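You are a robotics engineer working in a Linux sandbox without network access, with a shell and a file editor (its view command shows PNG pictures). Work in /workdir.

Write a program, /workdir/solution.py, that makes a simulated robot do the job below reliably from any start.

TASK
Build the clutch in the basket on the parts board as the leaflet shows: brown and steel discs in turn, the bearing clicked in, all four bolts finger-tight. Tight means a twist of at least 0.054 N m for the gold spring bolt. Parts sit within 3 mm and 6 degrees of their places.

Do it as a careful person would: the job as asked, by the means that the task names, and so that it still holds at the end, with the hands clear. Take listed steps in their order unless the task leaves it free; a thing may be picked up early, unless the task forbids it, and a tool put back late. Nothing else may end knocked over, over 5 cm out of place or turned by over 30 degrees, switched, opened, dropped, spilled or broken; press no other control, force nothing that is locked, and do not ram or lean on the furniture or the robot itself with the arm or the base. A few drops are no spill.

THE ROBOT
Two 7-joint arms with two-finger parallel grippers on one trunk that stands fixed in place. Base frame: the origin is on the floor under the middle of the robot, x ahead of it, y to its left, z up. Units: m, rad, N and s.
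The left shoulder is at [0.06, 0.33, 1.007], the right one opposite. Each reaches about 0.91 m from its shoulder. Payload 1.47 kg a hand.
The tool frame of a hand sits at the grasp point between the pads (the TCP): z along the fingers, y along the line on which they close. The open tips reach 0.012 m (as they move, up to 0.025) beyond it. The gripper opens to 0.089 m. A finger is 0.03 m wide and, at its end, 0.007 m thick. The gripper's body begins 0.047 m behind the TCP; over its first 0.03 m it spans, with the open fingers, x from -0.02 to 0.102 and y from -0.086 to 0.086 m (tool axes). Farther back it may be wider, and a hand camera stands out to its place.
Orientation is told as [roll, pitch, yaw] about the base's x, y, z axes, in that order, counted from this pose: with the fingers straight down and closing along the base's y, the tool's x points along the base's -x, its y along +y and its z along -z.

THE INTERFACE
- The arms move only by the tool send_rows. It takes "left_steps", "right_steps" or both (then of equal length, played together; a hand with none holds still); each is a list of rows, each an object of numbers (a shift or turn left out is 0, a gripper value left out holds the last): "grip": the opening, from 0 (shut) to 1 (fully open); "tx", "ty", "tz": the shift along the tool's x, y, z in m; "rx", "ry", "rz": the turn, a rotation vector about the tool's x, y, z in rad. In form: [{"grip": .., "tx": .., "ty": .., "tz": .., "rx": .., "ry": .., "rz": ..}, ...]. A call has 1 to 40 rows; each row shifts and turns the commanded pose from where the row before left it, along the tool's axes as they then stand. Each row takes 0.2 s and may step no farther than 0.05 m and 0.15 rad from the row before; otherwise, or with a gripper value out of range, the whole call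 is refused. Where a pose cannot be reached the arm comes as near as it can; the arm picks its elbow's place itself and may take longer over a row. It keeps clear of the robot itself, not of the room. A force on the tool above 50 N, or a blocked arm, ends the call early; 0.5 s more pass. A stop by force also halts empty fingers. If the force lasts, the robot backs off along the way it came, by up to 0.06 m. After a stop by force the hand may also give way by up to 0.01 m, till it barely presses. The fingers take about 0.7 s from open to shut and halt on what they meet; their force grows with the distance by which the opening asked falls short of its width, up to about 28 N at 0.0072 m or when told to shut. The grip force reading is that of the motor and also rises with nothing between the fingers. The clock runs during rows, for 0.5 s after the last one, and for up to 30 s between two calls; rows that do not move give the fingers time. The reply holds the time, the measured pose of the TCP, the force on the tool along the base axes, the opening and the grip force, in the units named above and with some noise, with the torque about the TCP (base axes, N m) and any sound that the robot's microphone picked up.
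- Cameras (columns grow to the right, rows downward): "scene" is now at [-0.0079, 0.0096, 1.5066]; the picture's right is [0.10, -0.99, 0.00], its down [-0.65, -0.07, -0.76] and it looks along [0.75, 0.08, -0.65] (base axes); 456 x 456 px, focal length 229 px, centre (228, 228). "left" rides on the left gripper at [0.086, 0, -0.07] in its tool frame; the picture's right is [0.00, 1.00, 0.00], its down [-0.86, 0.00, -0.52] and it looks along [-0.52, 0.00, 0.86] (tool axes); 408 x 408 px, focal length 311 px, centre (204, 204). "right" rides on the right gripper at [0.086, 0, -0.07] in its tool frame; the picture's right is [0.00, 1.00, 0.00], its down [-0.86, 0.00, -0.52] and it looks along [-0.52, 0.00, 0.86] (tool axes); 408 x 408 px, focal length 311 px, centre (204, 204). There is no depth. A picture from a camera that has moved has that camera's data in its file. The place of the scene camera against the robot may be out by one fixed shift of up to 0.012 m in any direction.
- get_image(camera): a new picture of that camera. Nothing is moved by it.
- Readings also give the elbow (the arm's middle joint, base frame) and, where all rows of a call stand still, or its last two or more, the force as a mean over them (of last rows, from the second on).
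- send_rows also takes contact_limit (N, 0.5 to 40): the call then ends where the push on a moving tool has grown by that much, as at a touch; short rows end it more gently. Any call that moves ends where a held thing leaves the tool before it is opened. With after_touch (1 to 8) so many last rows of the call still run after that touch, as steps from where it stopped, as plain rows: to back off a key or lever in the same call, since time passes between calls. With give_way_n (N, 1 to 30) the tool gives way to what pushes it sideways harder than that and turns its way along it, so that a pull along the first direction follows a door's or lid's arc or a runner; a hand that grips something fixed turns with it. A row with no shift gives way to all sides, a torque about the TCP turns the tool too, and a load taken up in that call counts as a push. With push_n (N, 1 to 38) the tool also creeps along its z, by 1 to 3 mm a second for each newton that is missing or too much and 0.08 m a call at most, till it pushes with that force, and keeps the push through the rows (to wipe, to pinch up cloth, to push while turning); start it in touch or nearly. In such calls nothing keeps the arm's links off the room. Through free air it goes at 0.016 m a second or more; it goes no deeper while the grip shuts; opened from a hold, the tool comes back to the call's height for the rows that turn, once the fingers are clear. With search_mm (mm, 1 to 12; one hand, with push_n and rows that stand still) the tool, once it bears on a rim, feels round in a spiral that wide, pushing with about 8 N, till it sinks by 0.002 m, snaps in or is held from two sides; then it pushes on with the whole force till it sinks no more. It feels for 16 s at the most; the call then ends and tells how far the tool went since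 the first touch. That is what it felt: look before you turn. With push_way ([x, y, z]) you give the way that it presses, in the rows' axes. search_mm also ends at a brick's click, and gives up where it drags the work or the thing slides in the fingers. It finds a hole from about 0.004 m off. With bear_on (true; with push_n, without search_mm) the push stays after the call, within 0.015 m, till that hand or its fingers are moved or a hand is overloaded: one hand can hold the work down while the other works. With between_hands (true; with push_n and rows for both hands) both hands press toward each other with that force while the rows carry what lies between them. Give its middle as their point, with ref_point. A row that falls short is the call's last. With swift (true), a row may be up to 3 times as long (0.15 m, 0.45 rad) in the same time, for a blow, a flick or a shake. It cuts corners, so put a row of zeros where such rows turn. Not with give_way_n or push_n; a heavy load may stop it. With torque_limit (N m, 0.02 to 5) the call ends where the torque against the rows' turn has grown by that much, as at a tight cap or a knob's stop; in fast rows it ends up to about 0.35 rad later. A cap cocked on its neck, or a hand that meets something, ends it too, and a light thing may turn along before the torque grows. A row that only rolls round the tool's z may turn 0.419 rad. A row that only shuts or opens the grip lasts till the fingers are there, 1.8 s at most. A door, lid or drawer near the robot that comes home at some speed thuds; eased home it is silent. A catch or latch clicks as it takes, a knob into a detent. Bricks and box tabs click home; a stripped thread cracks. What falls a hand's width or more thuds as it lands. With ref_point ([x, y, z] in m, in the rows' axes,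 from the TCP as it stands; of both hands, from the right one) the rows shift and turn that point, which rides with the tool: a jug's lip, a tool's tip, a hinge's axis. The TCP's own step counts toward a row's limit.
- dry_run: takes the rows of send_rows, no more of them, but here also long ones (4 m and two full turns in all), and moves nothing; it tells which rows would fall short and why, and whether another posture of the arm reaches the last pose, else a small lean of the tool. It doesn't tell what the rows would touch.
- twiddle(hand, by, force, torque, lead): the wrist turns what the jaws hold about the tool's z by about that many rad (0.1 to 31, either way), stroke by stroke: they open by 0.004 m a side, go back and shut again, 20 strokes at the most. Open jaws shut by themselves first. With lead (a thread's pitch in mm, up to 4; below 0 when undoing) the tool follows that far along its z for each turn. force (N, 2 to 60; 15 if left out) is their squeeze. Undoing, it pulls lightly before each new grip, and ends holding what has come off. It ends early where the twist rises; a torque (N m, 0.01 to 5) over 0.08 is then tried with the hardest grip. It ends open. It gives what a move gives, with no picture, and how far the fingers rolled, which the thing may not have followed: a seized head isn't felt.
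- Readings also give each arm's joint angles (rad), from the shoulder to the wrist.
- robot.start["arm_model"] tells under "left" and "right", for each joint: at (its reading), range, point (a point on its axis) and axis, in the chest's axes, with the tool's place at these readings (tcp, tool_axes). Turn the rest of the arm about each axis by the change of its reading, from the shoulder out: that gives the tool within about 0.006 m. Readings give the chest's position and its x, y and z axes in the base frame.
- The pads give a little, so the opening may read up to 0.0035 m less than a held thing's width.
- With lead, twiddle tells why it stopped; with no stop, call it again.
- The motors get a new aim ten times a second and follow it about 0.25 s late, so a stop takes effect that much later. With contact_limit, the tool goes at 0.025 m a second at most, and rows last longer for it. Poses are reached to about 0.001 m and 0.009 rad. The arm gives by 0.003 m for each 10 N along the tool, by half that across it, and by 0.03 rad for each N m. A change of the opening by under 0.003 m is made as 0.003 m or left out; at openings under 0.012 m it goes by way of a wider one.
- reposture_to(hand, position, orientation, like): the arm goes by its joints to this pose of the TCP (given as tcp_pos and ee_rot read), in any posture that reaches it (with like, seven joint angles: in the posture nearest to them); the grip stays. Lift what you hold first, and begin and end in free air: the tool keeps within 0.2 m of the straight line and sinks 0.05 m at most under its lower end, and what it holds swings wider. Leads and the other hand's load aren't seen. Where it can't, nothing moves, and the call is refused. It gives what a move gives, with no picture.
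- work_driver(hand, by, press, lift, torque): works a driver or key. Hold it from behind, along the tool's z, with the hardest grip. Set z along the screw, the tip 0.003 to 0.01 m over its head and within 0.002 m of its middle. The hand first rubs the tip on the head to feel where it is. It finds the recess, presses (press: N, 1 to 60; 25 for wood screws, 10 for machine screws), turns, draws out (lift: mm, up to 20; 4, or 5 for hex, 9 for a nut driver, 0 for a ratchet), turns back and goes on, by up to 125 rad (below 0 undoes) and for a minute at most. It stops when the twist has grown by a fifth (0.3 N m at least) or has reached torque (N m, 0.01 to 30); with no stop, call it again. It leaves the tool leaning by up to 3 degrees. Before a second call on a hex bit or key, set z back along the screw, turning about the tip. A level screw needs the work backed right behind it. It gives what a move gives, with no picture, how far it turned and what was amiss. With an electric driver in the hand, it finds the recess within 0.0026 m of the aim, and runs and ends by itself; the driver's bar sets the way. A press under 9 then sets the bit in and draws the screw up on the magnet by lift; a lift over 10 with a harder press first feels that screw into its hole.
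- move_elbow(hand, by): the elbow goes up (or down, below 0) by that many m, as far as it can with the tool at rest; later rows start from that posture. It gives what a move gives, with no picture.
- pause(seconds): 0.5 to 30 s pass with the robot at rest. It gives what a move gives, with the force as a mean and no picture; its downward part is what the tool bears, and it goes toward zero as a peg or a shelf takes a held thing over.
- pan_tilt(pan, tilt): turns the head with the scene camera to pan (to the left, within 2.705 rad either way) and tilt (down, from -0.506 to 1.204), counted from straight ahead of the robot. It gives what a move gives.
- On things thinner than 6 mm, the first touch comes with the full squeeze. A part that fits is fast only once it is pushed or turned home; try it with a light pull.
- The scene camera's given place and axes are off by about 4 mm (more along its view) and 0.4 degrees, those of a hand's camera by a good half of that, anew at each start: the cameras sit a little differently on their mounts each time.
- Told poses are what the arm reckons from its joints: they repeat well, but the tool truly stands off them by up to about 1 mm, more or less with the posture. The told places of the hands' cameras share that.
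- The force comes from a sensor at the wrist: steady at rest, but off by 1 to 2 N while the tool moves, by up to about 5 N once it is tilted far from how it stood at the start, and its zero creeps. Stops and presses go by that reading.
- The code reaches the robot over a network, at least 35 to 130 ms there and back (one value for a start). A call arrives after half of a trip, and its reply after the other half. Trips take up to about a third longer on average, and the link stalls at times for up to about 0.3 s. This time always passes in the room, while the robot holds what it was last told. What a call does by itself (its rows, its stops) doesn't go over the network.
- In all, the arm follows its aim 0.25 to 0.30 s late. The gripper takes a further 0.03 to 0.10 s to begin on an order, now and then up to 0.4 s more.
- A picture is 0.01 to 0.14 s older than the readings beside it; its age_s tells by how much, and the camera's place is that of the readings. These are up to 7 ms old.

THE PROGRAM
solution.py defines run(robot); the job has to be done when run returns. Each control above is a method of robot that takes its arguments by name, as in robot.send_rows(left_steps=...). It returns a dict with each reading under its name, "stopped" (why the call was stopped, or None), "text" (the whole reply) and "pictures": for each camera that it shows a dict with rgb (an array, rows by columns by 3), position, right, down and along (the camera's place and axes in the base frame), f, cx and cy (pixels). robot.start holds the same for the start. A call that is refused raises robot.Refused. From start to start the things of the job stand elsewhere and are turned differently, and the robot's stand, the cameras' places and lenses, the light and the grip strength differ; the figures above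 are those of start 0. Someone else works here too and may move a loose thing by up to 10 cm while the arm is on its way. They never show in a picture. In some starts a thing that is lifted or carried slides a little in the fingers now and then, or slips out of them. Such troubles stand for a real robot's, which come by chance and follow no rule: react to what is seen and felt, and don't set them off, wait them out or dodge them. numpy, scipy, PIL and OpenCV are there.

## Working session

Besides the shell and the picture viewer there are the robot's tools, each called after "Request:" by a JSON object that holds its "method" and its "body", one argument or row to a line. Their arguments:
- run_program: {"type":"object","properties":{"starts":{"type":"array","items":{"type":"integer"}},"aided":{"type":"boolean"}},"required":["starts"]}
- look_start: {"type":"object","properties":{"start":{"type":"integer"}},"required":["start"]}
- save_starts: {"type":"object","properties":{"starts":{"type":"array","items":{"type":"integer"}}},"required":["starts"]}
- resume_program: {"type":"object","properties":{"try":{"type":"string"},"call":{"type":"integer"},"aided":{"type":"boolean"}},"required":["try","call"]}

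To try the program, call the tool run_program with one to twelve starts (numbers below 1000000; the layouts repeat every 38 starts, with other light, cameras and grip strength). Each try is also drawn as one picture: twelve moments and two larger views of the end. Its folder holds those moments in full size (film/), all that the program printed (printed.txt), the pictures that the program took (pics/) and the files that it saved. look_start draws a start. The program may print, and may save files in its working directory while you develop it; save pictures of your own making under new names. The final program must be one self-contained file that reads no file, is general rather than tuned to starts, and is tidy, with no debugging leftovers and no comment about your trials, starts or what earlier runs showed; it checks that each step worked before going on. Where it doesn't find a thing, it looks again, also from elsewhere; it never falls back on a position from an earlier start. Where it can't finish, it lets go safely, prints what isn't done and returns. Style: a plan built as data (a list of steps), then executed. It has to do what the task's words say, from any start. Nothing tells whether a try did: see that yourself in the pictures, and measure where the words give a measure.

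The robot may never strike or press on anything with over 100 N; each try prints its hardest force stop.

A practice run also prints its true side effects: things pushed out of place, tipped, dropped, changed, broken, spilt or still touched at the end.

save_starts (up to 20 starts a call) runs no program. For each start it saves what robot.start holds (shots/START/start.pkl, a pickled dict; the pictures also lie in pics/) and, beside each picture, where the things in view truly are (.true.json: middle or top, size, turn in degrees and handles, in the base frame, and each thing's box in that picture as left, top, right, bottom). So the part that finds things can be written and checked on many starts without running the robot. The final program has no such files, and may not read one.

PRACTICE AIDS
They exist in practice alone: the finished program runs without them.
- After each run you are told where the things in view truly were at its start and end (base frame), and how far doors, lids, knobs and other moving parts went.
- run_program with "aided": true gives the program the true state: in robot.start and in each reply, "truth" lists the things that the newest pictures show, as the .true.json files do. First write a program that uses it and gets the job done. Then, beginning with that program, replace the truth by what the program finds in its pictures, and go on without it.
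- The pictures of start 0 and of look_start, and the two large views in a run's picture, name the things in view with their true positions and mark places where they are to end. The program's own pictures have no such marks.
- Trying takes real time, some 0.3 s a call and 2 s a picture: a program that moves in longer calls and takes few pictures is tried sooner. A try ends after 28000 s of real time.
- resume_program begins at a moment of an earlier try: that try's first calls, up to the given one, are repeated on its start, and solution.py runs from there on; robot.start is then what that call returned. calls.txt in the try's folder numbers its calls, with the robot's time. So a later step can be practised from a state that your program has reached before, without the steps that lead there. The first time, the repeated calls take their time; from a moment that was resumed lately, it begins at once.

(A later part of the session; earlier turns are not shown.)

View /tmp/v.png

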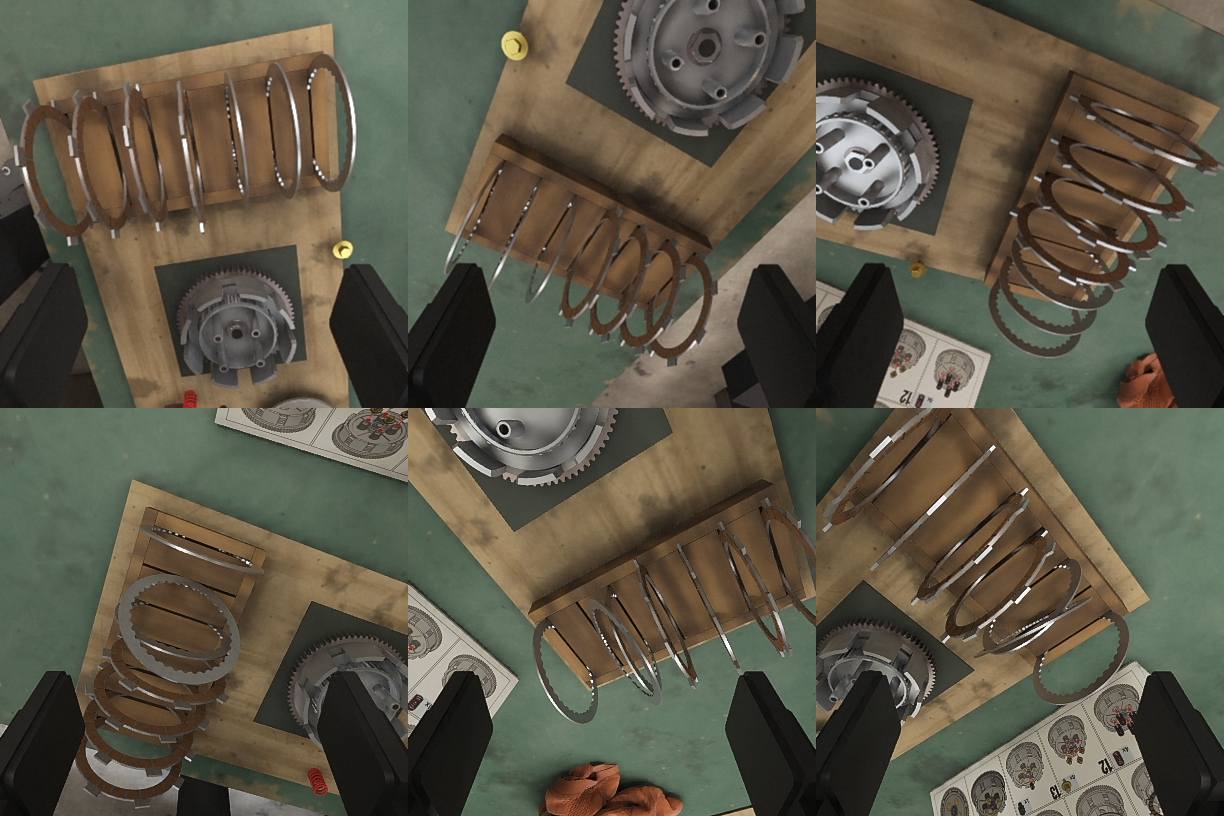

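```bash
cd /workdir && wc -l src/*.py dev/h.py dev/lib.py && cat src/a_geometry.py src/b_things.py
```

```text
   123 src/a_geometry.py
   212 src/b_things.py
   345 src/c_arm.py
   143 src/d_pictures.py
   157 src/e_edges.py
   212 src/f_parts.py
    90 src/f_rings.py
   192 src/g_grips.py
   193 src/h_eyes.py
   351 src/i_work.py
    54 src/j_plan.py
    98 dev/h.py
    73 dev/lib.py
  2243 total
"""Builds the clutch of the leaflet in the basket on the parts board.

The job is a list of steps (PLAN, at the end of the file). Each step finds its part with the
cameras, fits it, and checks the result before the next one begins.

Poses are 4 x 4 matrices in the robot's base frame. Lengths are in m and angles in rad.
"""
import contextlib
import copy
import functools
import itertools
from dataclasses import dataclass, field

import cv2
import numpy as np
from scipy.spatial.transform import Rotation

MM = 0.001
DEG = np.pi / 180
X, Y, Z = np.eye(3)


class Setback(Exception):
    """A try at a step went wrong in a way that another try may mend."""


# --------------------------------------------------------------------------- geometry

def norm(v):
    return np.linalg.norm(v, axis=-1)


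def unit(v):
    return np.asarray(v, float) / norm(v)[..., None]


def pose(position=(0, 0, 0), axes=np.eye(3)):
    result = np.eye(4)
    result[:3, :3], result[:3, 3] = axes, position
    return result


def shift(x=0.0, y=0.0, z=0.0):
    return pose((x, y, z))


def spin(axis, angle=1.0):
    return pose(axes=Rotation.from_rotvec(np.asarray(axis, float) * angle).as_matrix())


def level(x, y, z, yaw=0.0):
    return shift(x, y, z) @ spin(Z, yaw)


def aligned(position, z_axis, y_axis):
    """The pose with this z axis whose y axis comes nearest to y_axis."""
    x_axis = unit(np.cross(y_axis, z_axis))
    return pose(position, np.array([x_axis, np.cross(unit(z_axis), x_axis), unit(z_axis)]).T)


def moved(poses, by):
    result = np.array(poses)
    result[..., :3, 3] += by
    return result


def inverse(poses):
    return np.linalg.inv(poses)


def carry(poses, points):
    """Points (n, 3), given in the frame of each pose, in the frame that the poses are given in."""
    return points @ poses[..., :3, :3].swapaxes(-1, -2) + poses[..., None, :3, 3]


def rotation_vector(poses):
    return Rotation.from_matrix(poses[..., :3, :3]).as_rotvec()


def yaw_of(poses):
    return np.arctan2(poses[..., 1, 0], poses[..., 0, 0])


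def tilt_of(poses):
    return np.arccos(np.clip(poses[..., 2, 2], -1, 1))


def heading(angle):
    return np.stack([np.cos(angle), np.sin(angle), np.zeros_like(angle)], -1)


def wrapped(angle, period=2 * np.pi):
    return (angle + period / 2) % period - period / 2


def between(start, end, step=0.04, turn=0.14):
    """Evenly spaced poses on the straight way from start (left out) to end."""
    way, rotation = end[:3, 3] - start[:3, 3], rotation_vector(inverse(start) @ end)
    count = int(np.ceil(max(norm(way) / step, norm(rotation) / turn, 1) - 1e-9))
    return [moved(start @ spin(rotation, k / count), way * k / count) for k in range(1, count + 1)]


def edge_points(xs, ys, zs, spacing):
    """Points on the edges of a box."""
    sides = [np.linspace(a, b, int(np.ceil(abs(b - a) / spacing)) + 1) for a, b in (xs, ys, zs)]
    grid = np.stack(np.meshgrid(*sides), -1).reshape(-1, 3)
    return grid[((grid == grid.min(0)) | (grid == grid.max(0))).sum(1) > 1]


def circle(radius, z=0.0, count=24, x=0.0, y=0.0):
    return heading(np.arange(count) * 2 * np.pi / count) * radius + (x, y, z)


def ramp(values, zero, one):
    return np.clip((values - zero) / (one - zero), 0, 1)


def grid_points(xs, ys):
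    return np.stack(np.meshgrid(xs, ys, [0.0], indexing="ij"), -1)[:, :, 0]


def ticks(half, step):
    return np.arange(-round(half / step), round(half / step) + 1) * step

# --------------------------------------------------------------------------- the things of the job
# The board's frame and the basket's frame have their origin in the middle of the mat's top, with
# x pointing away from the front edge. A part's frame has z along its axis, from its lower end up.

MAT_HEIGHT = 0.754  # above the floor; refined by touch
MAT_HALF = 80 * MM
BOARD_TOP, TABLE_TOP = -2 * MM, -14 * MM
BOARD_X, BOARD_Y = (-0.15, 0.13), (-0.35, 0.29)
FURNITURE = [  # x from, x to, y from, y to, top
    (*BOARD_X, *BOARD_Y, BOARD_TOP),
    (-MAT_HALF, MAT_HALF, -MAT_HALF, MAT_HALF, 0.0),
    (-0.140, 0.120, 0.148, 0.268, 0.023),  # disc rack
    (-0.109, -0.081, -0.316, -0.114, 0.017),  # bolt rail
    (0.022, 0.058, -0.308, -0.272, 0.011),  # pin block
    *[(-0.036, -0.024, y - 0.006, y + 0.006, 0.007) for y in (-0.14, -0.19, -0.24, -0.29)],  # pegs
    (-0.90, 0.70, -0.90, -0.72, 2.0),  # wall
]
WOOD = np.array([0.2, -0.33])  # the board's colour: logs of red and of blue over green
LEAFLET_HALF, LEAFLET_DEPTH, LEAFLET_HEIGHT = 0.21, 0.193, 0.265

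WALL_INSIDE, WALL_OUTSIDE, WALL_TOP, SLOT_HALF = 56 * MM, 60.6 * MM, 46 * MM, 9.4 * MM
GEAR_RADIUS, GEAR_TOP = 69 * MM, 9 * MM
HUB_INSIDE, HUB_OUTSIDE, HUB_TOP = 39.5 * MM, 44.5 * MM, 34.5 * MM
SHAFT_TOP, STACK_FLOOR = 30 * MM, 19.5 * MM
POST_RADIUS, POST_HOLE, POST_TOP = 4.5 * MM, 2.65 * MM, 56 * MM
POSTS = 27 * MM * heading(np.array([45, -135, -45, 135]) * DEG)
DISC_INSIDE, DISC_OUTSIDE, TAB_HALF = 45.8 * MM, 54.4 * MM, 7 * MM
PLATE_FACE, CUP_RADIUS, BOSS_RADIUS = 15.2 * MM, 9.7 * MM, 16.5 * MM


@dataclass(frozen=True)
class Kind:
    name: str
    cylinders: tuple  # along the axis, in mm: from, to, radius
    patch: float = 0.0  # the area of its colour in a picture from above, in square mm
    handles: tuple = (0,)  # the cylinders that may be gripped
    opening: float = 16 * MM  # of the fingers, when they come down round it
    rests: tuple = ((0, (0,)),)  # tilts at which it can lie, each with tilts from which it settles there
    hole: float = 0.0  # the inner radius, if it is a ring

    @property
    def body(self):
        return np.array(self.cylinders) * MM

    @property
    def length(self):
        return self.body[-1, 1]

    @property
    def radius(self):
        return self.body[:, 2].max()

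    def rims(self, count=24):
        """For each cylinder, points round its two ends."""
        return np.array([np.vstack([circle(r, low, count), circle(r, high, count)]) for low, high, r in self.body])


BROWN = Kind("brown disc", ((0, 3, 62),), hole=DISC_INSIDE)
STEEL = Kind("steel disc", ((0, 1.6, 54.2),), hole=DISC_INSIDE)
PLATE = Kind("pressure plate", ((0, 12, 39), (12, 15.5, 54), (15.5, 26, 16.5)), 9000, (2,), 46 * MM)
BEARING = Kind("bearing", ((0, 8, 13),), 520, (0,), 35 * MM)
SEAL = Kind("bearing's blue seal", ((7.8, 8, 10.8),), 330)
SPRING = Kind("spring", ((0, 28, 8.8),), 420, (0,), 27 * MM, ((0, (0, 15)), (90, (90,))))
BOLT = Kind("bolt", ((0, 12, 3), (12, 14, 10), (14, 22, 5.4)), 300, (0, 1, 2), 27 * MM,
            ((0, (0,)), (60, (60, 68)), (122, (122, 137))))
PIN = Kind("lifter pin", ((0, 1.5, 3.7), (1.5, 8, 4.5), (8, 18, 7), (18, 19, 6.2)), 200, (2,), 23 * MM,
           ((0, (0,)), (90, (90, 105, 120))))

RACK_Y = 0.208
RACK = [(BROWN, x, 0.056) for x in (-0.010, -0.046, -0.082, -0.118)] + [(STEEL, x, 0.051) for x in (0.026, 0.062, 0.098)]


@dataclass(eq=False)
class Part:
    kind: Kind
    pose: np.ndarray
    shots: list = field(default_factory=list)  # close pictures of it as it lies now
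    known: bool = True  # whether the pose is more than a guess

    @property
    def middle(self):
        return self.pose[:3, 3] + self.pose[:3, 2] * self.kind.length / 2


class Bench:
    """What is known of the work place, and the room that it leaves for the arms."""

    CORNER, CELLS = np.array([-0.7, -0.9]), (1300, 1600)

    def __init__(self, board, leaflet=None):
        self.board, self.basket = board, board
        self.leaflet = board @ shift(0.17) if leaflet is None else leaflet  # the middle of its front edge
        self.loose = []  # Parts, with poses in the base frame
        self.fitted = []  # Parts, with poses in the basket's frame

    def set_board(self, board):
        """Takes the board to be at this pose, with the discs in its rack."""
        self.__init__(board)
        for kind, slot, height in RACK:
            self.loose.append(Part(kind, board @ shift(slot, RACK_Y, height) @ spin(Y, 90 * DEG)
                                   @ level(0, 0, -kind.length / 2, 22.5 * DEG)))

    def note_lost(self, kind, point):
        """Notes that a part lies somewhere under a point, in a way that isn't known yet."""
        below = point - self.heights().gap(point, -4) * Z
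        self.loose.insert(0, Part(kind, pose(below), known=False))

    def with_only(self, *loose):
        other = copy.copy(self)
        other.loose = list(loose)
        return other

    def assembly(self):
        """The fitted parts, with poses in the base frame."""
        return [Part(part.kind, self.basket @ part.pose) for part in self.fitted]

    def is_open(self, point, kind):
        """Whether a part of this kind can be told from its surroundings at a point."""
        local, on_leaflet = carry(inverse(self.board), point[None])[0], carry(inverse(self.leaflet), point[None])[0]
        if norm(local[:2]) < GEAR_RADIUS:
            return kind in (SPRING, BOLT) and any(part.kind is PLATE for part in self.fitted)
        return (rectangle_mask(local, (-0.21, 0.35), (-0.55, 0.14)) and local[2] < 0.05
                and not rectangle_mask(on_leaflet, (-0.008, LEAFLET_DEPTH), (-LEAFLET_HALF - 0.008, LEAFLET_HALF + 0.008)))

    def free_spots(self, kind, room):
        """Up to two flat spots on the board with room for a part, as near to the robot as may be."""
        spots = carry(self.board, grid_points(np.arange(-0.138, 0.12, 0.01), np.arange(-0.34, 0.12, 0.01)).reshape(-1, 3))
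        free = sum(room.gap(spots, round(kind.radius / MM) + extra) > -0.5 * MM for extra in (8, 16, 24, 32, 45, 60))
        flat = np.abs(room.gap(spots, -9) - room.gap(spots, 9)) < 0.5 * MM
        far = np.hypot(spots[:, 0] - 0.06, np.abs(spots[:, 1]) + 0.33)  # from the farther shoulder
        costs = np.where(flat & (free > 0), 8 * np.maximum(far, 0.55) - 0.5 * free, np.inf)
        chosen = []
        while len(chosen) < 2 and np.isfinite(costs.min()):
            chosen.append(spots[costs.argmin()])
            costs[norm(spots - chosen[-1]) < 0.12] = np.inf
        return chosen

    def heights(self, without=None):
        """A map of the highest thing over each square millimetre, in the board's frame."""
        grid = np.full(self.CELLS, TABLE_TOP, np.float32)
        to_board = inverse(self.board)

        def raise_to(outline, top):
            cells = np.round((outline[:, 1::-1] - self.CORNER[::-1]) / MM).astype(np.int32)
            cells = np.clip(cells, 0, np.array(self.CELLS[::-1]) - 1)
            column, row, columns, rows = cv2.boundingRect(cells)
            inside = np.zeros((rows, columns), np.uint8)
            cv2.fillConvexPoly(inside, cv2.convexHull(cells - (column, row)), 1)
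            patch = grid[row:row + rows, column:column + columns]
            np.maximum(patch, top, out=patch, where=inside > 0)

        def raise_ring(where, inner, outer, top):
            rims = carry(where, np.array([circle(radius, z, 48) for radius in (inner, outer) for z in (0, top)]))
            for k in range(48):
                piece = rims[:, [k - 1, k]].reshape(-1, 3)
                raise_to(piece, piece[:, 2].max())

        for x0, x1, y0, y1, top in FURNITURE:
            raise_to(grid_points((x0, x1), (y0, y1)).reshape(-1, 3), top)
        for share in np.arange(0, 1, 0.05):
            xs, ys = np.array([share, 2 - share]) * LEAFLET_DEPTH / 2, np.array([-1, 1]) * (LEAFLET_HALF + 0.012)
            raise_to(carry(to_board @ self.leaflet, grid_points(xs, ys).reshape(-1, 3)), share * LEAFLET_HEIGHT + 0.01)
        basket = to_board @ self.basket
        for radius, top in (GEAR_RADIUS, GEAR_TOP), (WALL_OUTSIDE, STACK_FLOOR), (HUB_OUTSIDE, SHAFT_TOP):
            raise_to(carry(basket, circle(radius)), top)
        raise_ring(basket, HUB_INSIDE, HUB_OUTSIDE, HUB_TOP)
        raise_ring(basket, WALL_INSIDE, WALL_OUTSIDE, WALL_TOP)
        for x, y, _ in POSTS:
            raise_to(carry(basket, circle(POST_RADIUS, x=x, y=y)), POST_TOP)
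        for part in self.assembly() + [part for part in self.loose if part is not without]:
            if not part.kind.hole:
                for rims in carry(to_board @ part.pose, part.kind.rims()):
                    raise_to(rims, rims[:, 2].max())
            elif part.known:
                raise_ring(to_board @ part.pose, part.kind.hole, part.kind.radius, part.kind.length)
        return HeightMap(grid, to_board, self.CORNER)


class HeightMap:
    def __init__(self, grid, to_board, corner):
        self.grids, self.to_board, self.corner = {0: grid}, to_board, corner

    def gap(self, points, berth=0):
        """How far each point is above the highest (or, below 0, lowest) within berth (mm) of it."""
        if berth not in self.grids:
            brush = cv2.getStructuringElement(cv2.MORPH_ELLIPSE if berth < 5 else cv2.MORPH_RECT, (2 * abs(berth) + 1,) * 2)
            self.grids[berth] = (cv2.dilate if berth > 0 else cv2.erode)(self.grids[0], brush)
        grid = self.grids[berth]
        local = points @ self.to_board[:3, :3].T + self.to_board[:3, 3]
        cells = np.clip(np.round((local[..., :2] - self.corner) / MM).astype(int), 0, np.array(grid.shape) - 1)
        return local[..., 2] - grid[cells[..., 0], cells[..., 1]]

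    def finger_gap(self, tools, width, berth):
        """For each tool pose, how far the fingers could sink before they touch something."""
        return self.gap(carry(tools, finger_points(width)), berth).min(-1)

    def hand_gap(self, tools, width, berth):
        """The same for the whole hand."""
        body = self.gap(carry(tools, body_points(width)), berth + 7).min(-1) - 4 * MM
        return np.minimum(self.finger_gap(tools, width, berth), body)

    def resting(self, kind, where):
        """A part's pose, raised or lowered so that it just stands on what is under it."""
        return moved(where, -self.gap(carry(where, kind.rims().reshape(-1, 3)), -3).min() * Z)

    def arm_gap(self, joints):
        """The same for the links between the given joint positions."""
        shares = np.linspace(0, 1, 5)[:, None, None, None]
        points = joints[:, 2:6] * shares + joints[:, 3:7] * (1 - shares)
        return self.gap(points, 62).min((0, 2)) - 62 * MM
```

```bash
cd /workdir && cat src/c_arm.py src/d_pictures.py
```

```text
# --------------------------------------------------------------------------- the arms

FULL_OPENING = 89 * MM
PAD_HALF = 15 * MM
HAND_DOWN = np.diag([-1.0, 1.0, -1.0])
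CAMERA_ON_TOOL = aligned((0.0857, 0, -0.0702), (-0.5175, 0, 0.8557), (-0.8557, 0, -0.5175))
HAND_BODY = [((-0.024, 0.024), (-0.053, 0.053), (-0.070, -0.047)),
             ((-0.036, 0.036), (-0.053, 0.053), (-0.170, -0.070)),
             ((-0.056, -0.036), (-0.030, 0.030), (-0.118, -0.080)),
             ((0.036, 0.107), (-0.030, 0.030), (-0.105, -0.062))]


def tip_reach(width):
    """How far the finger tips stand beyond the TCP; they swing on an arc as they open."""
    return 0.0251 - 0.055 + np.sqrt(0.055 ** 2 - ((width - 0.018) / 2) ** 2)


def finger_boxes(width):
    """Pad, back and knuckle of each finger, in the tool's frame."""
    tip, inner = tip_reach(width), width / 2
    return [(xs, (side * inner, side * (inner + thick)), (tip - back, tip - front))
            for side in (-1, 1)
            for xs, thick, front, back in (((-PAD_HALF, PAD_HALF), 0.0065, 0.0, 0.040),
                                           ((-0.009, 0.009), 0.013, 0.008, 0.042),
                                           ((-0.015, 0.015), 0.020, 0.040, 0.060))]


def finger_points(width):
    return np.vstack([edge_points(*box, 0.0044) for box in finger_boxes(width)[:2] + finger_boxes(width)[3:5]])


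def body_points(width):
    span = 0.052 + 0.38 * width
    links = (-0.015, 0.015), (-span, span), (-0.080, tip_reach(width) - 0.058)
    return np.vstack([edge_points(*box, 0.014) for box in finger_boxes(width)[2::3] + [links] + HAND_BODY])


class Chain:
    """Kinematics of one arm, for many postures at once."""

    def __init__(self, model, chest):
        self.at = np.array(model["at"])
        self.low, self.high = np.array(model["range"]).T
        self.points = carry(chest, np.vstack([model["point"], model["tcp"]]))
        self.axes = unit(np.array(model["axis"]) @ chest[:3, :3].T)
        self.tool_axes = Rotation.from_matrix(chest[:3, :3] @ np.array(model["tool_axes"]).T).as_matrix()
        self.skew = np.array([np.cross(np.eye(3), axis) for axis in self.axes])
        self.shoulder = self.points[1]

    def forward(self, angles):
        """Joint positions, joint axes and tool pose of each posture."""
        turns = np.atleast_2d(angles) - self.at
        joints, axes = np.empty((len(turns), 8, 3)), np.empty((len(turns), 7, 3))
        joints[:, 0], rotation = self.points[0], np.eye(3)
        for j, skew in enumerate(self.skew):
            axes[:, j] = rotation @ self.axes[j]
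            turn = turns[:, j, None, None]
            rotation = rotation @ (np.eye(3) + np.sin(turn) * skew + (1 - np.cos(turn)) * (skew @ skew))
            joints[:, j + 1] = joints[:, j] + rotation @ (self.points[j + 1] - self.points[j])
        tools = np.tile(np.eye(4), (len(turns), 1, 1))
        tools[:, :3, :3], tools[:, :3, 3] = rotation @ self.tool_axes, joints[:, 7]
        return joints, axes, tools

    def approach(self, angles, goals, rounds, ease=np.ones(7), damping=1e-5):
        """Least joint motion toward the goals; returns the postures and what is left to go."""
        for _ in range(rounds + 1):
            joints, axes, tools = self.forward(angles)
            turn = rotation_vector(goals[..., :3, :3] @ tools[:, :3, :3].swapaxes(1, 2))
            error = np.hstack([goals[..., :3, 3] - tools[:, :3, 3], turn])
            lever = np.concatenate([np.cross(axes, joints[:, 7:] - joints[:, :7]), axes], 2)
            eased = lever * ease[:, None]
            change = (eased @ np.linalg.solve(lever.swapaxes(1, 2) @ eased + damping * np.eye(6), error[..., None]))[..., 0]
            angles = angles + change / np.maximum(1, np.abs(change / np.sqrt(ease)).max(1, keepdims=True) / 0.4)
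        return angles, norm(error[:, :3]) + 0.2 * norm(error[:, 3:])

    def follow(self, angles, path):
        """The postures that the arm goes through along a path of tool poses, and the worst miss."""
        postures, worst = [], 0.0
        for goal in path:
            angles, miss = self.approach(np.atleast_2d(angles), goal, 3)
            postures.append(angles[0])
            worst = max(worst, miss[0])
        return np.array(postures), worst

    def strain(self, angles, room):
        """A cost for postures near a joint's limit, full stretch, a flat wrist or the furniture."""
        def short(value, enough, scale):
            return (np.maximum(0, enough - value) / scale) ** 2
        joints = self.forward(angles)[0]
        margin = np.minimum(angles - self.low, self.high - angles).min(1)
        off_trunk = np.maximum(joints[:, 5:, 0] - 0.2, np.abs(joints[:, 5:, 1]) - 0.28).min(1)
        return (short(margin, 0.55, 0.25) + short(angles[:, 3], 0.85, 0.3) + short(off_trunk, 0.03, 0.03)
                + short(room.arm_gap(joints), 0.03, 0.012) + 0.3 * short(angles[:, 5], 0.4, 0.6)
                + 0.15 * angles[:, 2] ** 2 + 0.08 * angles[:, 4] ** 2)

    def solve(self, goals, room):
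        """The easiest posture for each tool pose and its strain, which is infinite out of reach."""
        best, least = np.zeros((len(goals), 7)), np.full(len(goals), np.inf)
        wrists = goals[:, :3, 3] - 0.247 * goals[:, :3, 2] - self.shoulder
        near = np.flatnonzero(norm(wrists) < 0.73)
        if not len(near):
            return best, least
        hand = np.sign(self.axes[0, 2])
        for swivel in (0.0, -0.8, 0.8):
            angles = np.tile([0, 0.2, swivel, 1.8, 0, 1.0, 0], (len(near), 1))
            angles[:, 0] = hand * np.arctan2(wrists[near, 1], wrists[near, 0]) - 0.7 * swivel
            angles, _ = self.approach(angles, goals[near], 8, np.array([1, 1, 0.02, 1, 1, 1, 30]), 2e-3)
            angles[:, 3] = np.maximum(angles[:, 3], 0.6)
            angles, miss = self.approach(angles, goals[near], 7, np.array([1, 1, 0.1, 1, 1, 1, 1]))
            angles[:, 6] = wrapped(angles[:, 6])
            strain = np.where((miss < 0.3 * MM) & (angles[:, 3] > 0.45), self.strain(angles, room), np.inf)
            better = strain < np.minimum(least[near], TOO_STRAINED)
            best[near[better]], least[near[better]] = angles[better], strain[better]
        return best, least


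TOO_STRAINED = 3.0
LEFT_THE_TOOL = "the held thing left the tool"


class Arm:
    """One arm with its gripper and camera."""

    def __init__(self, robot, side, readings, bench):
        self.robot, self.side, self.readings, self.bench = robot, side, readings, bench
        chest = pose(readings["chest position"], np.array(readings["chest axes"]).T)
        self.chain = Chain(readings["arm_model"][side], chest)
        self.aim = self.tool
        self.mount = np.eye(4)  # from the camera's told pose to its true one
        self.offsets = []  # from the camera's told place to where the TCP's reading puts it
        self.wood = WOOD  # the board's colour in this camera
        self.load = None  # the held Part, with its pose in the tool's frame
        self.heard = []  # the texts of the replies that told of a sound

    def reading(self, name):
        return np.array(self.readings[f"{self.side}_{name}"])

    @property
    def tool(self):
        return pose(self.reading("tcp_pos"), Rotation.from_euler("xyz", self.reading("ee_rot")).as_matrix() @ HAND_DOWN)

    @property
    def angles(self):
        return self.reading("joint angles")

    @property
    def width(self):
        return float(self.reading("width"))

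    def call(self, control, **arguments):
        reply = getattr(self.robot, control)(**arguments)
        self.readings.update(reply)
        if "heard:" in reply["text"]:
            self.heard.append(reply["text"].split("heard:")[1].splitlines()[0])
        if LEFT_THE_TOOL in (reply["stopped"] or "") and self.load:
            self.bench.note_lost(self.load.kind, Part(self.load.kind, self.tool @ self.load.pose).middle)
            self.load = None
            raise self.halted(reply["stopped"])
        return reply

    def halted(self, reason):
        return Setback(f"the {self.side} arm was stopped: {reason.split(': ')[-1].split(';')[0]}")

    def send(self, rows, **options):
        return self.call("send_rows", **{f"{self.side}_steps": rows}, **options)

    def grip(self, width):
        self.send([{"grip": float(np.clip(width / FULL_OPENING, 0, 1))}])
        return self.width

    def let_go(self, width):
        self.load = None
        self.grip(width)

    def play(self, path, step=0.04, **options):
        """Runs through the tool poses of a path; returns why it was stopped, if it was."""
        poses = [self.aim]
        for goal in path:
            poses += between(poses[-1], goal, step)
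        changes = [inverse(a) @ b for a, b in zip(poses, poses[1:])]
        rows = [dict(zip(("tx", "ty", "tz", "rx", "ry", "rz"), map(float, [*c[:3, 3], *rotation_vector(c)])))
                for c in changes]
        for first in range(0, len(rows), 40):
            stopped = self.send(rows[first:first + 40], **options)["stopped"]
            if stopped:
                self.aim = self.tool
                if "row's line" in stopped:
                    way = unit(poses[-1][:3, 3] - poses[-2][:3, 3])
                    self.aim = moved(poses[-1], way * (way @ (self.tool - poses[-1])[:3, 3]))
                return stopped
        self.aim = poses[-1]
        return None

    def is_at(self, goal):
        error = inverse(goal) @ self.tool
        return norm(error[:3, 3]) < 1.3 * MM and norm(rotation_vector(error)) < 0.7 * DEG

    def move(self, *path, step=0.04):
        """Moves through free air to the last pose of a path."""
        for _ in range(3):
            stopped = self.play(path, step)
            if stopped and (LEFT_THE_TOOL not in stopped or len(path) > 3):
                raise self.halted(stopped)
            if not self.is_at(path[-1]):
                self.call("pause", seconds=0.5)
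            if self.is_at(path[-1]):
                return
            self.aim, path = self.tool, path[-1:]
        if norm((self.tool - path[-1])[:3, 3]) > 3 * MM:
            raise Setback(f"the {self.side} arm fell short of its goal")

    def settle(self, goal, step=0.04):
        """Moves to a pose, and then takes out what the arm is off by when it is at rest."""
        self.move(goal, step=step)
        self.call("pause", seconds=0.5)
        self.aim = self.tool
        self.move(goal)

    def rise(self, height, step=0.04):
        self.move(self.lifted(self.aim, self.angles, height)[0][-1], step=step)

    def reaches(self, goal):
        """Whether the straight way to a pose is within reach."""
        postures, miss = self.chain.follow(self.angles, between(self.aim, goal, 0.02))
        return miss < MM and postures[:, 3].min() > 0.5

    def feel(self, goal, force=3.0):
        """Moves gently to a pose; True if the hand touched something on the way."""
        stopped = self.play([goal], 2.5 * MM, contact_limit=force)
        if stopped and "as much as was asked" not in stopped:
            raise self.halted(stopped)
        return bool(stopped)

    def is_clear(self, path, room):
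        """Whether hand and load keep off everything along a path, or no nearer than at its ends."""
        path = np.array(path)
        gaps = room.hand_gap(path, self.width, 6)
        if self.load:
            rims = self.load.kind.rims().reshape(-1, 3)
            gaps = np.minimum(gaps, room.gap(carry(path @ self.load.pose, rims), 6).min(1))
        return gaps.min() >= min(10 * MM, gaps[0], gaps[-1]) - 0.5 * MM

    def lifted(self, tool, angles, height):
        """The way up from a pose, drawn toward the shoulder where the reach would not do."""
        inward = unit((self.chain.shoulder - tool[:3, 3]) * (1, 1, 0))
        for draw in (0.0, 0.3, 0.7):
            way = between(tool, moved(tool, height * (Z + draw * inward)), 0.02)
            postures, miss = self.chain.follow(angles, way)
            if miss < MM and postures[-1, 3] > min(0.5 if height < 0.025 else 0.6, angles[3] - 0.02):
                break
        return way, postures[-1]

    def travel(self, goal, angles=None, width=None):
        """Goes over all that is in the way to a tool pose, arriving in about the given posture."""
        if width is not None:
            self.travel(goal, angles)
            if abs(self.width - width) > MM:
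                self.grip(width)
            return
        room = self.bench.heights()
        if angles is None:
            (angles,), (strain,) = self.chain.solve(goal[None], room)
            if np.isinf(strain):
                raise Setback(f"the {self.side} arm can't reach where it has to go")
        origin = self.aim, self.angles
        for height in (0.0, 0.02, 0.04, 0.07, 0.10, 0.14, 0.19):
            up, start = self.lifted(*origin, height)
            down, end = self.lifted(goal, angles, height)
            line = np.linspace(start, end, int(np.abs(end - start).max() / 0.04) + 2)
            joints, _, across = self.chain.forward(line)
            across = [up[-1], *across[1:-1], down[-1]]
            if not self.is_clear(across, room) or room.arm_gap(joints).min() < 0:
                continue
            across = spaced(across)
            postures, miss = self.chain.follow(start, across)
            strain, planned = self.chain.strain(postures, room), self.chain.strain(line, room)
            if miss < MM and strain.max() < planned.max() + 1.5 and strain[-1] < planned[-1] + 0.5:
                return self.move(*[up[-1]] * (height > 0), *across, *[goal] * (height > 0))
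            if height >= 0.07 and self.repose(up[-1], down[-1], end):
                return self.move(goal)
        raise Setback(f"the {self.side} arm finds no free way")

    def repose(self, start, goal, angles):
        """Goes from start to goal by the joints, into the given posture; False if the robot won't."""
        self.move(start)
        orientation = Rotation.from_matrix(goal[:3, :3] @ HAND_DOWN).as_euler("xyz")
        try:
            stopped = self.call("reposture_to", hand=self.side, position=goal[:3, 3].tolist(),
                                orientation=orientation.tolist(), like=angles.tolist())["stopped"]
        except self.robot.Refused:
            return False
        self.aim = self.tool if stopped else goal
        if stopped:
            raise self.halted(stopped)
        return True

    def park(self):
        """Takes the hand out of the other arm's way."""
        inward = np.arange(0, 70, 10) * DEG
        ways = yaw_of(self.bench.board) + np.sign(self.chain.shoulder[1]) * (45 * DEG - inward)
        spots = np.array([pose(self.chain.shoulder + 0.32 * heading(way), HAND_DOWN) @ spin(Z, np.pi - way) for way in ways])
        _, spot, angles = self.best_of(spots, 5 * inward)
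        if norm((self.tool - spot)[:3, 3]) > 0.1:
            self.travel(spot, angles)

    def best_of(self, tools, costs, checked=True):
        """Of several tool poses, the free one that is easiest to go to: cost, pose and posture."""
        room = self.bench.heights()
        angles, strain = self.chain.solve(tools, room)
        costs = costs + strain + 0.25 * norm(angles - self.angles)
        if checked:
            costs[room.hand_gap(tools, FULL_OPENING, 6) < 12 * MM] = np.inf
        return costs.min(), tools[costs.argmin()], angles[costs.argmin()]

    def view_of(self, target, distance, elevation, unlike=()):
        """The easiest way to look at a point, from another side than the given camera places."""
        azimuth, slope = np.array(list(itertools.product(np.arange(0, 360, 20), (15, 0, -12, -25)))).T * DEG
        ahead, pitch = heading(azimuth), (elevation + slope)[:, None]
        along, down = ahead * np.cos(pitch) - Z * np.sin(pitch), ahead * np.sin(pitch) + Z * np.cos(pitch)
        tools = np.array([aligned(target - distance * a, a, d) for a, d in zip(along, down)]) @ inverse(CAMERA_ON_TOOL)
        costs = (slope / (14 * DEG)) ** 2
        sight = target - 6 * MM * Z - along[:, None] * np.arange(25, 150, 3)[:, None] * MM
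        costs += 6 * (self.bench.heights().gap(sight, 4).min(1) < 0)
        for eye in unlike:
            costs += 12 * np.maximum(0, along @ unit(target - eye) - 0.7)
        return self.best_of(tools, costs)

    def shoot(self):
        self.call("pause", seconds=0.5)
        self.aim = self.tool
        picture = self.robot.get_image(camera=self.side)["pictures"][self.side]
        self.offsets.append((self.tool @ CAMERA_ON_TOOL)[:3, 3] - picture["position"])
        return Shot({**picture, "position": picture["position"] + np.mean(self.offsets, 0)}, self)


def spaced(path, step=0.036, turn=0.13):
    """Thins out a dense path (without its first pose) to about one pose for each row."""
    kept = [path[0]]
    for last, this in zip(path, path[1:]):
        change = inverse(kept[-1]) @ this
        if (norm(change[:3, 3]) > step or norm(rotation_vector(change)) > turn) and last is not kept[-1]:
            kept.append(last)
    return kept[1:] + [path[-1]]



# --------------------------------------------------------------------------- pictures

class Shot:
    """A picture with the pose of its camera, which rides on an arm or on the head."""

    def __init__(self, picture, arm=None):
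        self.rgb, self.arm = np.asarray(picture["rgb"], np.float32), arm
        soft = np.log(cv2.GaussianBlur(self.rgb, None, 0.7) + 40)
        self.layers = soft @ np.float32([[1 / 3, 1.2, 0], [1 / 3, -1.2, -1.2], [1 / 3, 0, 1.2]])  # light, warm, cool
        self.told = aligned(picture["position"], picture["along"], picture["down"])
        self.focal, self.centre = picture["f"], np.array([picture["cx"], picture["cy"]]) - 0.5
        self.free = np.pad(np.ones(np.array(self.rgb.shape[:2]) - 4, np.uint8), 2)  # 0 where the view is hidden
        for box in finger_boxes(arm.width) if arm else ():
            self.hide(carry(self.camera @ inverse(CAMERA_ON_TOOL), np.array(list(itertools.product(*box)))), 7)

    @property
    def camera(self):
        return self.told @ self.arm.mount if self.arm else self.told

    @property
    def eye(self):
        return self.camera[:3, 3]

    def hues(self):
        """How much redder and how much bluer than the board each pixel is, and how bright."""
        red, green, blue = np.moveaxis(cv2.GaussianBlur(self.rgb, None, 0.6) + 4, -1, 0)
        return np.log(red / green) - self.arm.wood[0], np.log(blue / green) - self.arm.wood[1], green

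    def project(self, points, camera=None):
        camera = self.camera if camera is None else camera
        local = (points - camera[:3, 3]) @ camera[:3, :3]
        return self.centre + self.focal * local[..., :2] / np.maximum(local[..., 2:], 0.01)

    def ray(self, pixels):
        flat = (np.asarray(pixels, float) - self.centre) / self.focal
        return unit(flat @ self.camera[:3, :2].T + self.camera[:3, 2])

    def on_level(self, pixels, height):
        rays = self.ray(pixels)
        return self.eye + rays * ((height - self.eye[2]) / rays[..., 2])[..., None]

    def sample(self, image, pixels):
        """The image's values at the given pixels."""
        if not pixels.size:
            return np.zeros(pixels.shape[:-1] + image.shape[2:])
        count = pixels.size // 2
        rows = np.resize(np.float32(pixels), (count // 1024 + 1, 1024, 2))
        values = cv2.remap(np.float32(image), rows, None, cv2.INTER_LINEAR, borderMode=cv2.BORDER_REPLICATE)
        return values.reshape(-1, *image.shape[2:])[:count].reshape(pixels.shape[:-1] + image.shape[2:])

    def shows(self, pixels):
        return self.sample(self.free, pixels) > 0.99

    def hide(self, corners, margin=2):
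        hull = cv2.convexHull(np.int32(np.clip(self.project(corners), -3000, 3000)))
        cv2.fillConvexPoly(self.free, hull, 0)
        cv2.polylines(self.free, [hull], True, 0, 2 * margin)

    def without(self, *parts):
        """The same picture with some parts blanked out."""
        other = copy.copy(self)
        other.free = self.free.copy()
        for part in parts:
            for rims in carry(part.pose, part.kind.rims()):
                other.hide(rims, 3)
        return other

    def without_fitted(self, kind):
        return self.without(*[part for part in self.arm.bench.assembly() if part.kind is kind])


def rectangle_mask(points, xs, ys, grow=0.0):
    return ((points[..., 0] > xs[0] - grow) & (points[..., 0] < xs[1] + grow)
            & (points[..., 1] > ys[0] - grow) & (points[..., 1] < ys[1] + grow))


def match_pattern(shots, feature, pattern, around, span, yaws, cell):
    """The level pose, within span of a point, at which a pattern best matches the pictures.

    feature(shot, pixels) rates pixels; pattern(points) tells where the rating should be high, and
    how much each point counts. Returns the pose and how well it matches (0 to 1).
    """
    def grid(half):
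        return grid_points(ticks(half, cell), ticks(half, cell))

    def total(image, weights):
        return cv2.matchTemplate(image, np.float32(weights), cv2.TM_CCORR)

    reach = round(norm(grid(0.5)[pattern(grid(0.5))[1] > 0]).max() / cell) * cell
    points = grid(span + reach) + around
    rating, seen = np.zeros((2,) + points.shape[:2], np.float32)
    for shot in shots:
        pixels = shot.project(points)
        shown = shot.shows(pixels)
        if shown.any():
            rating[shown] += feature(shot, pixels[shown])
        seen += shown
    rating, seen = rating / np.maximum(seen, 1), np.minimum(seen, 1)
    best = pose(around), 0.0
    for yaw in yaws:
        high, weight = pattern(grid(reach) @ spin(Z, yaw)[:3, :3])
        count = np.maximum(total(seen, weight), 1)
        share, mean = np.clip(total(seen, weight * high) / count, 0, 1), total(rating, weight) / count
        spread = np.maximum(total(rating ** 2, weight) / count - mean ** 2, 0.01)
        score = (total(rating, weight * high) / count - share * mean) / np.sqrt(spread * (share - share ** 2 + 0.01))
        score *= np.minimum(1, count / (0.4 * weight.sum()))
        spot = np.unravel_index(score.argmax(), score.shape)
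        if score[spot] > best[1]:
            best = level(*(grid(span)[spot] + around), yaw), score[spot]
    return best


def woodiness(shot, pixels):
    red, green, _ = np.moveaxis(shot.sample(shot.rgb, pixels), -1, 0)
    warmth = (red - green) / (red + green + 20)
    return 5 * np.clip(warmth - np.median(warmth), -0.11, 0.08)


def board_pattern(points):
    mat = rectangle_mask(points, (-MAT_HALF, MAT_HALF), (-MAT_HALF, MAT_HALF))
    wood = rectangle_mask(points, BOARD_X, BOARD_Y) & ~mat
    return wood, rectangle_mask(points, BOARD_X, BOARD_Y, 0.035) * (norm(points) > 0.06) * np.where(wood, 1, 2.0)


def mat_pattern(points):
    off_edge = np.abs(points).max(-1) - MAT_HALF
    return off_edge > 0, (np.abs(off_edge) < 0.012) * 1.0


def paper_map(shot):
    warm, cool, _ = shot.hues()
    return np.float32(ramp(warm, -0.33, -0.22) * ramp(cool, 0.06, 0.15))


def paleness(shot, pixels):
    return shot.sample(paper_map(shot), pixels)


def leaflet_pattern(points):
    front = (0, 0.07), (-LEAFLET_HALF, LEAFLET_HALF)
    return rectangle_mask(points, *front), rectangle_mask(points, *front, 0.045) * (points[..., 0] < 0.07) * 1.0
```

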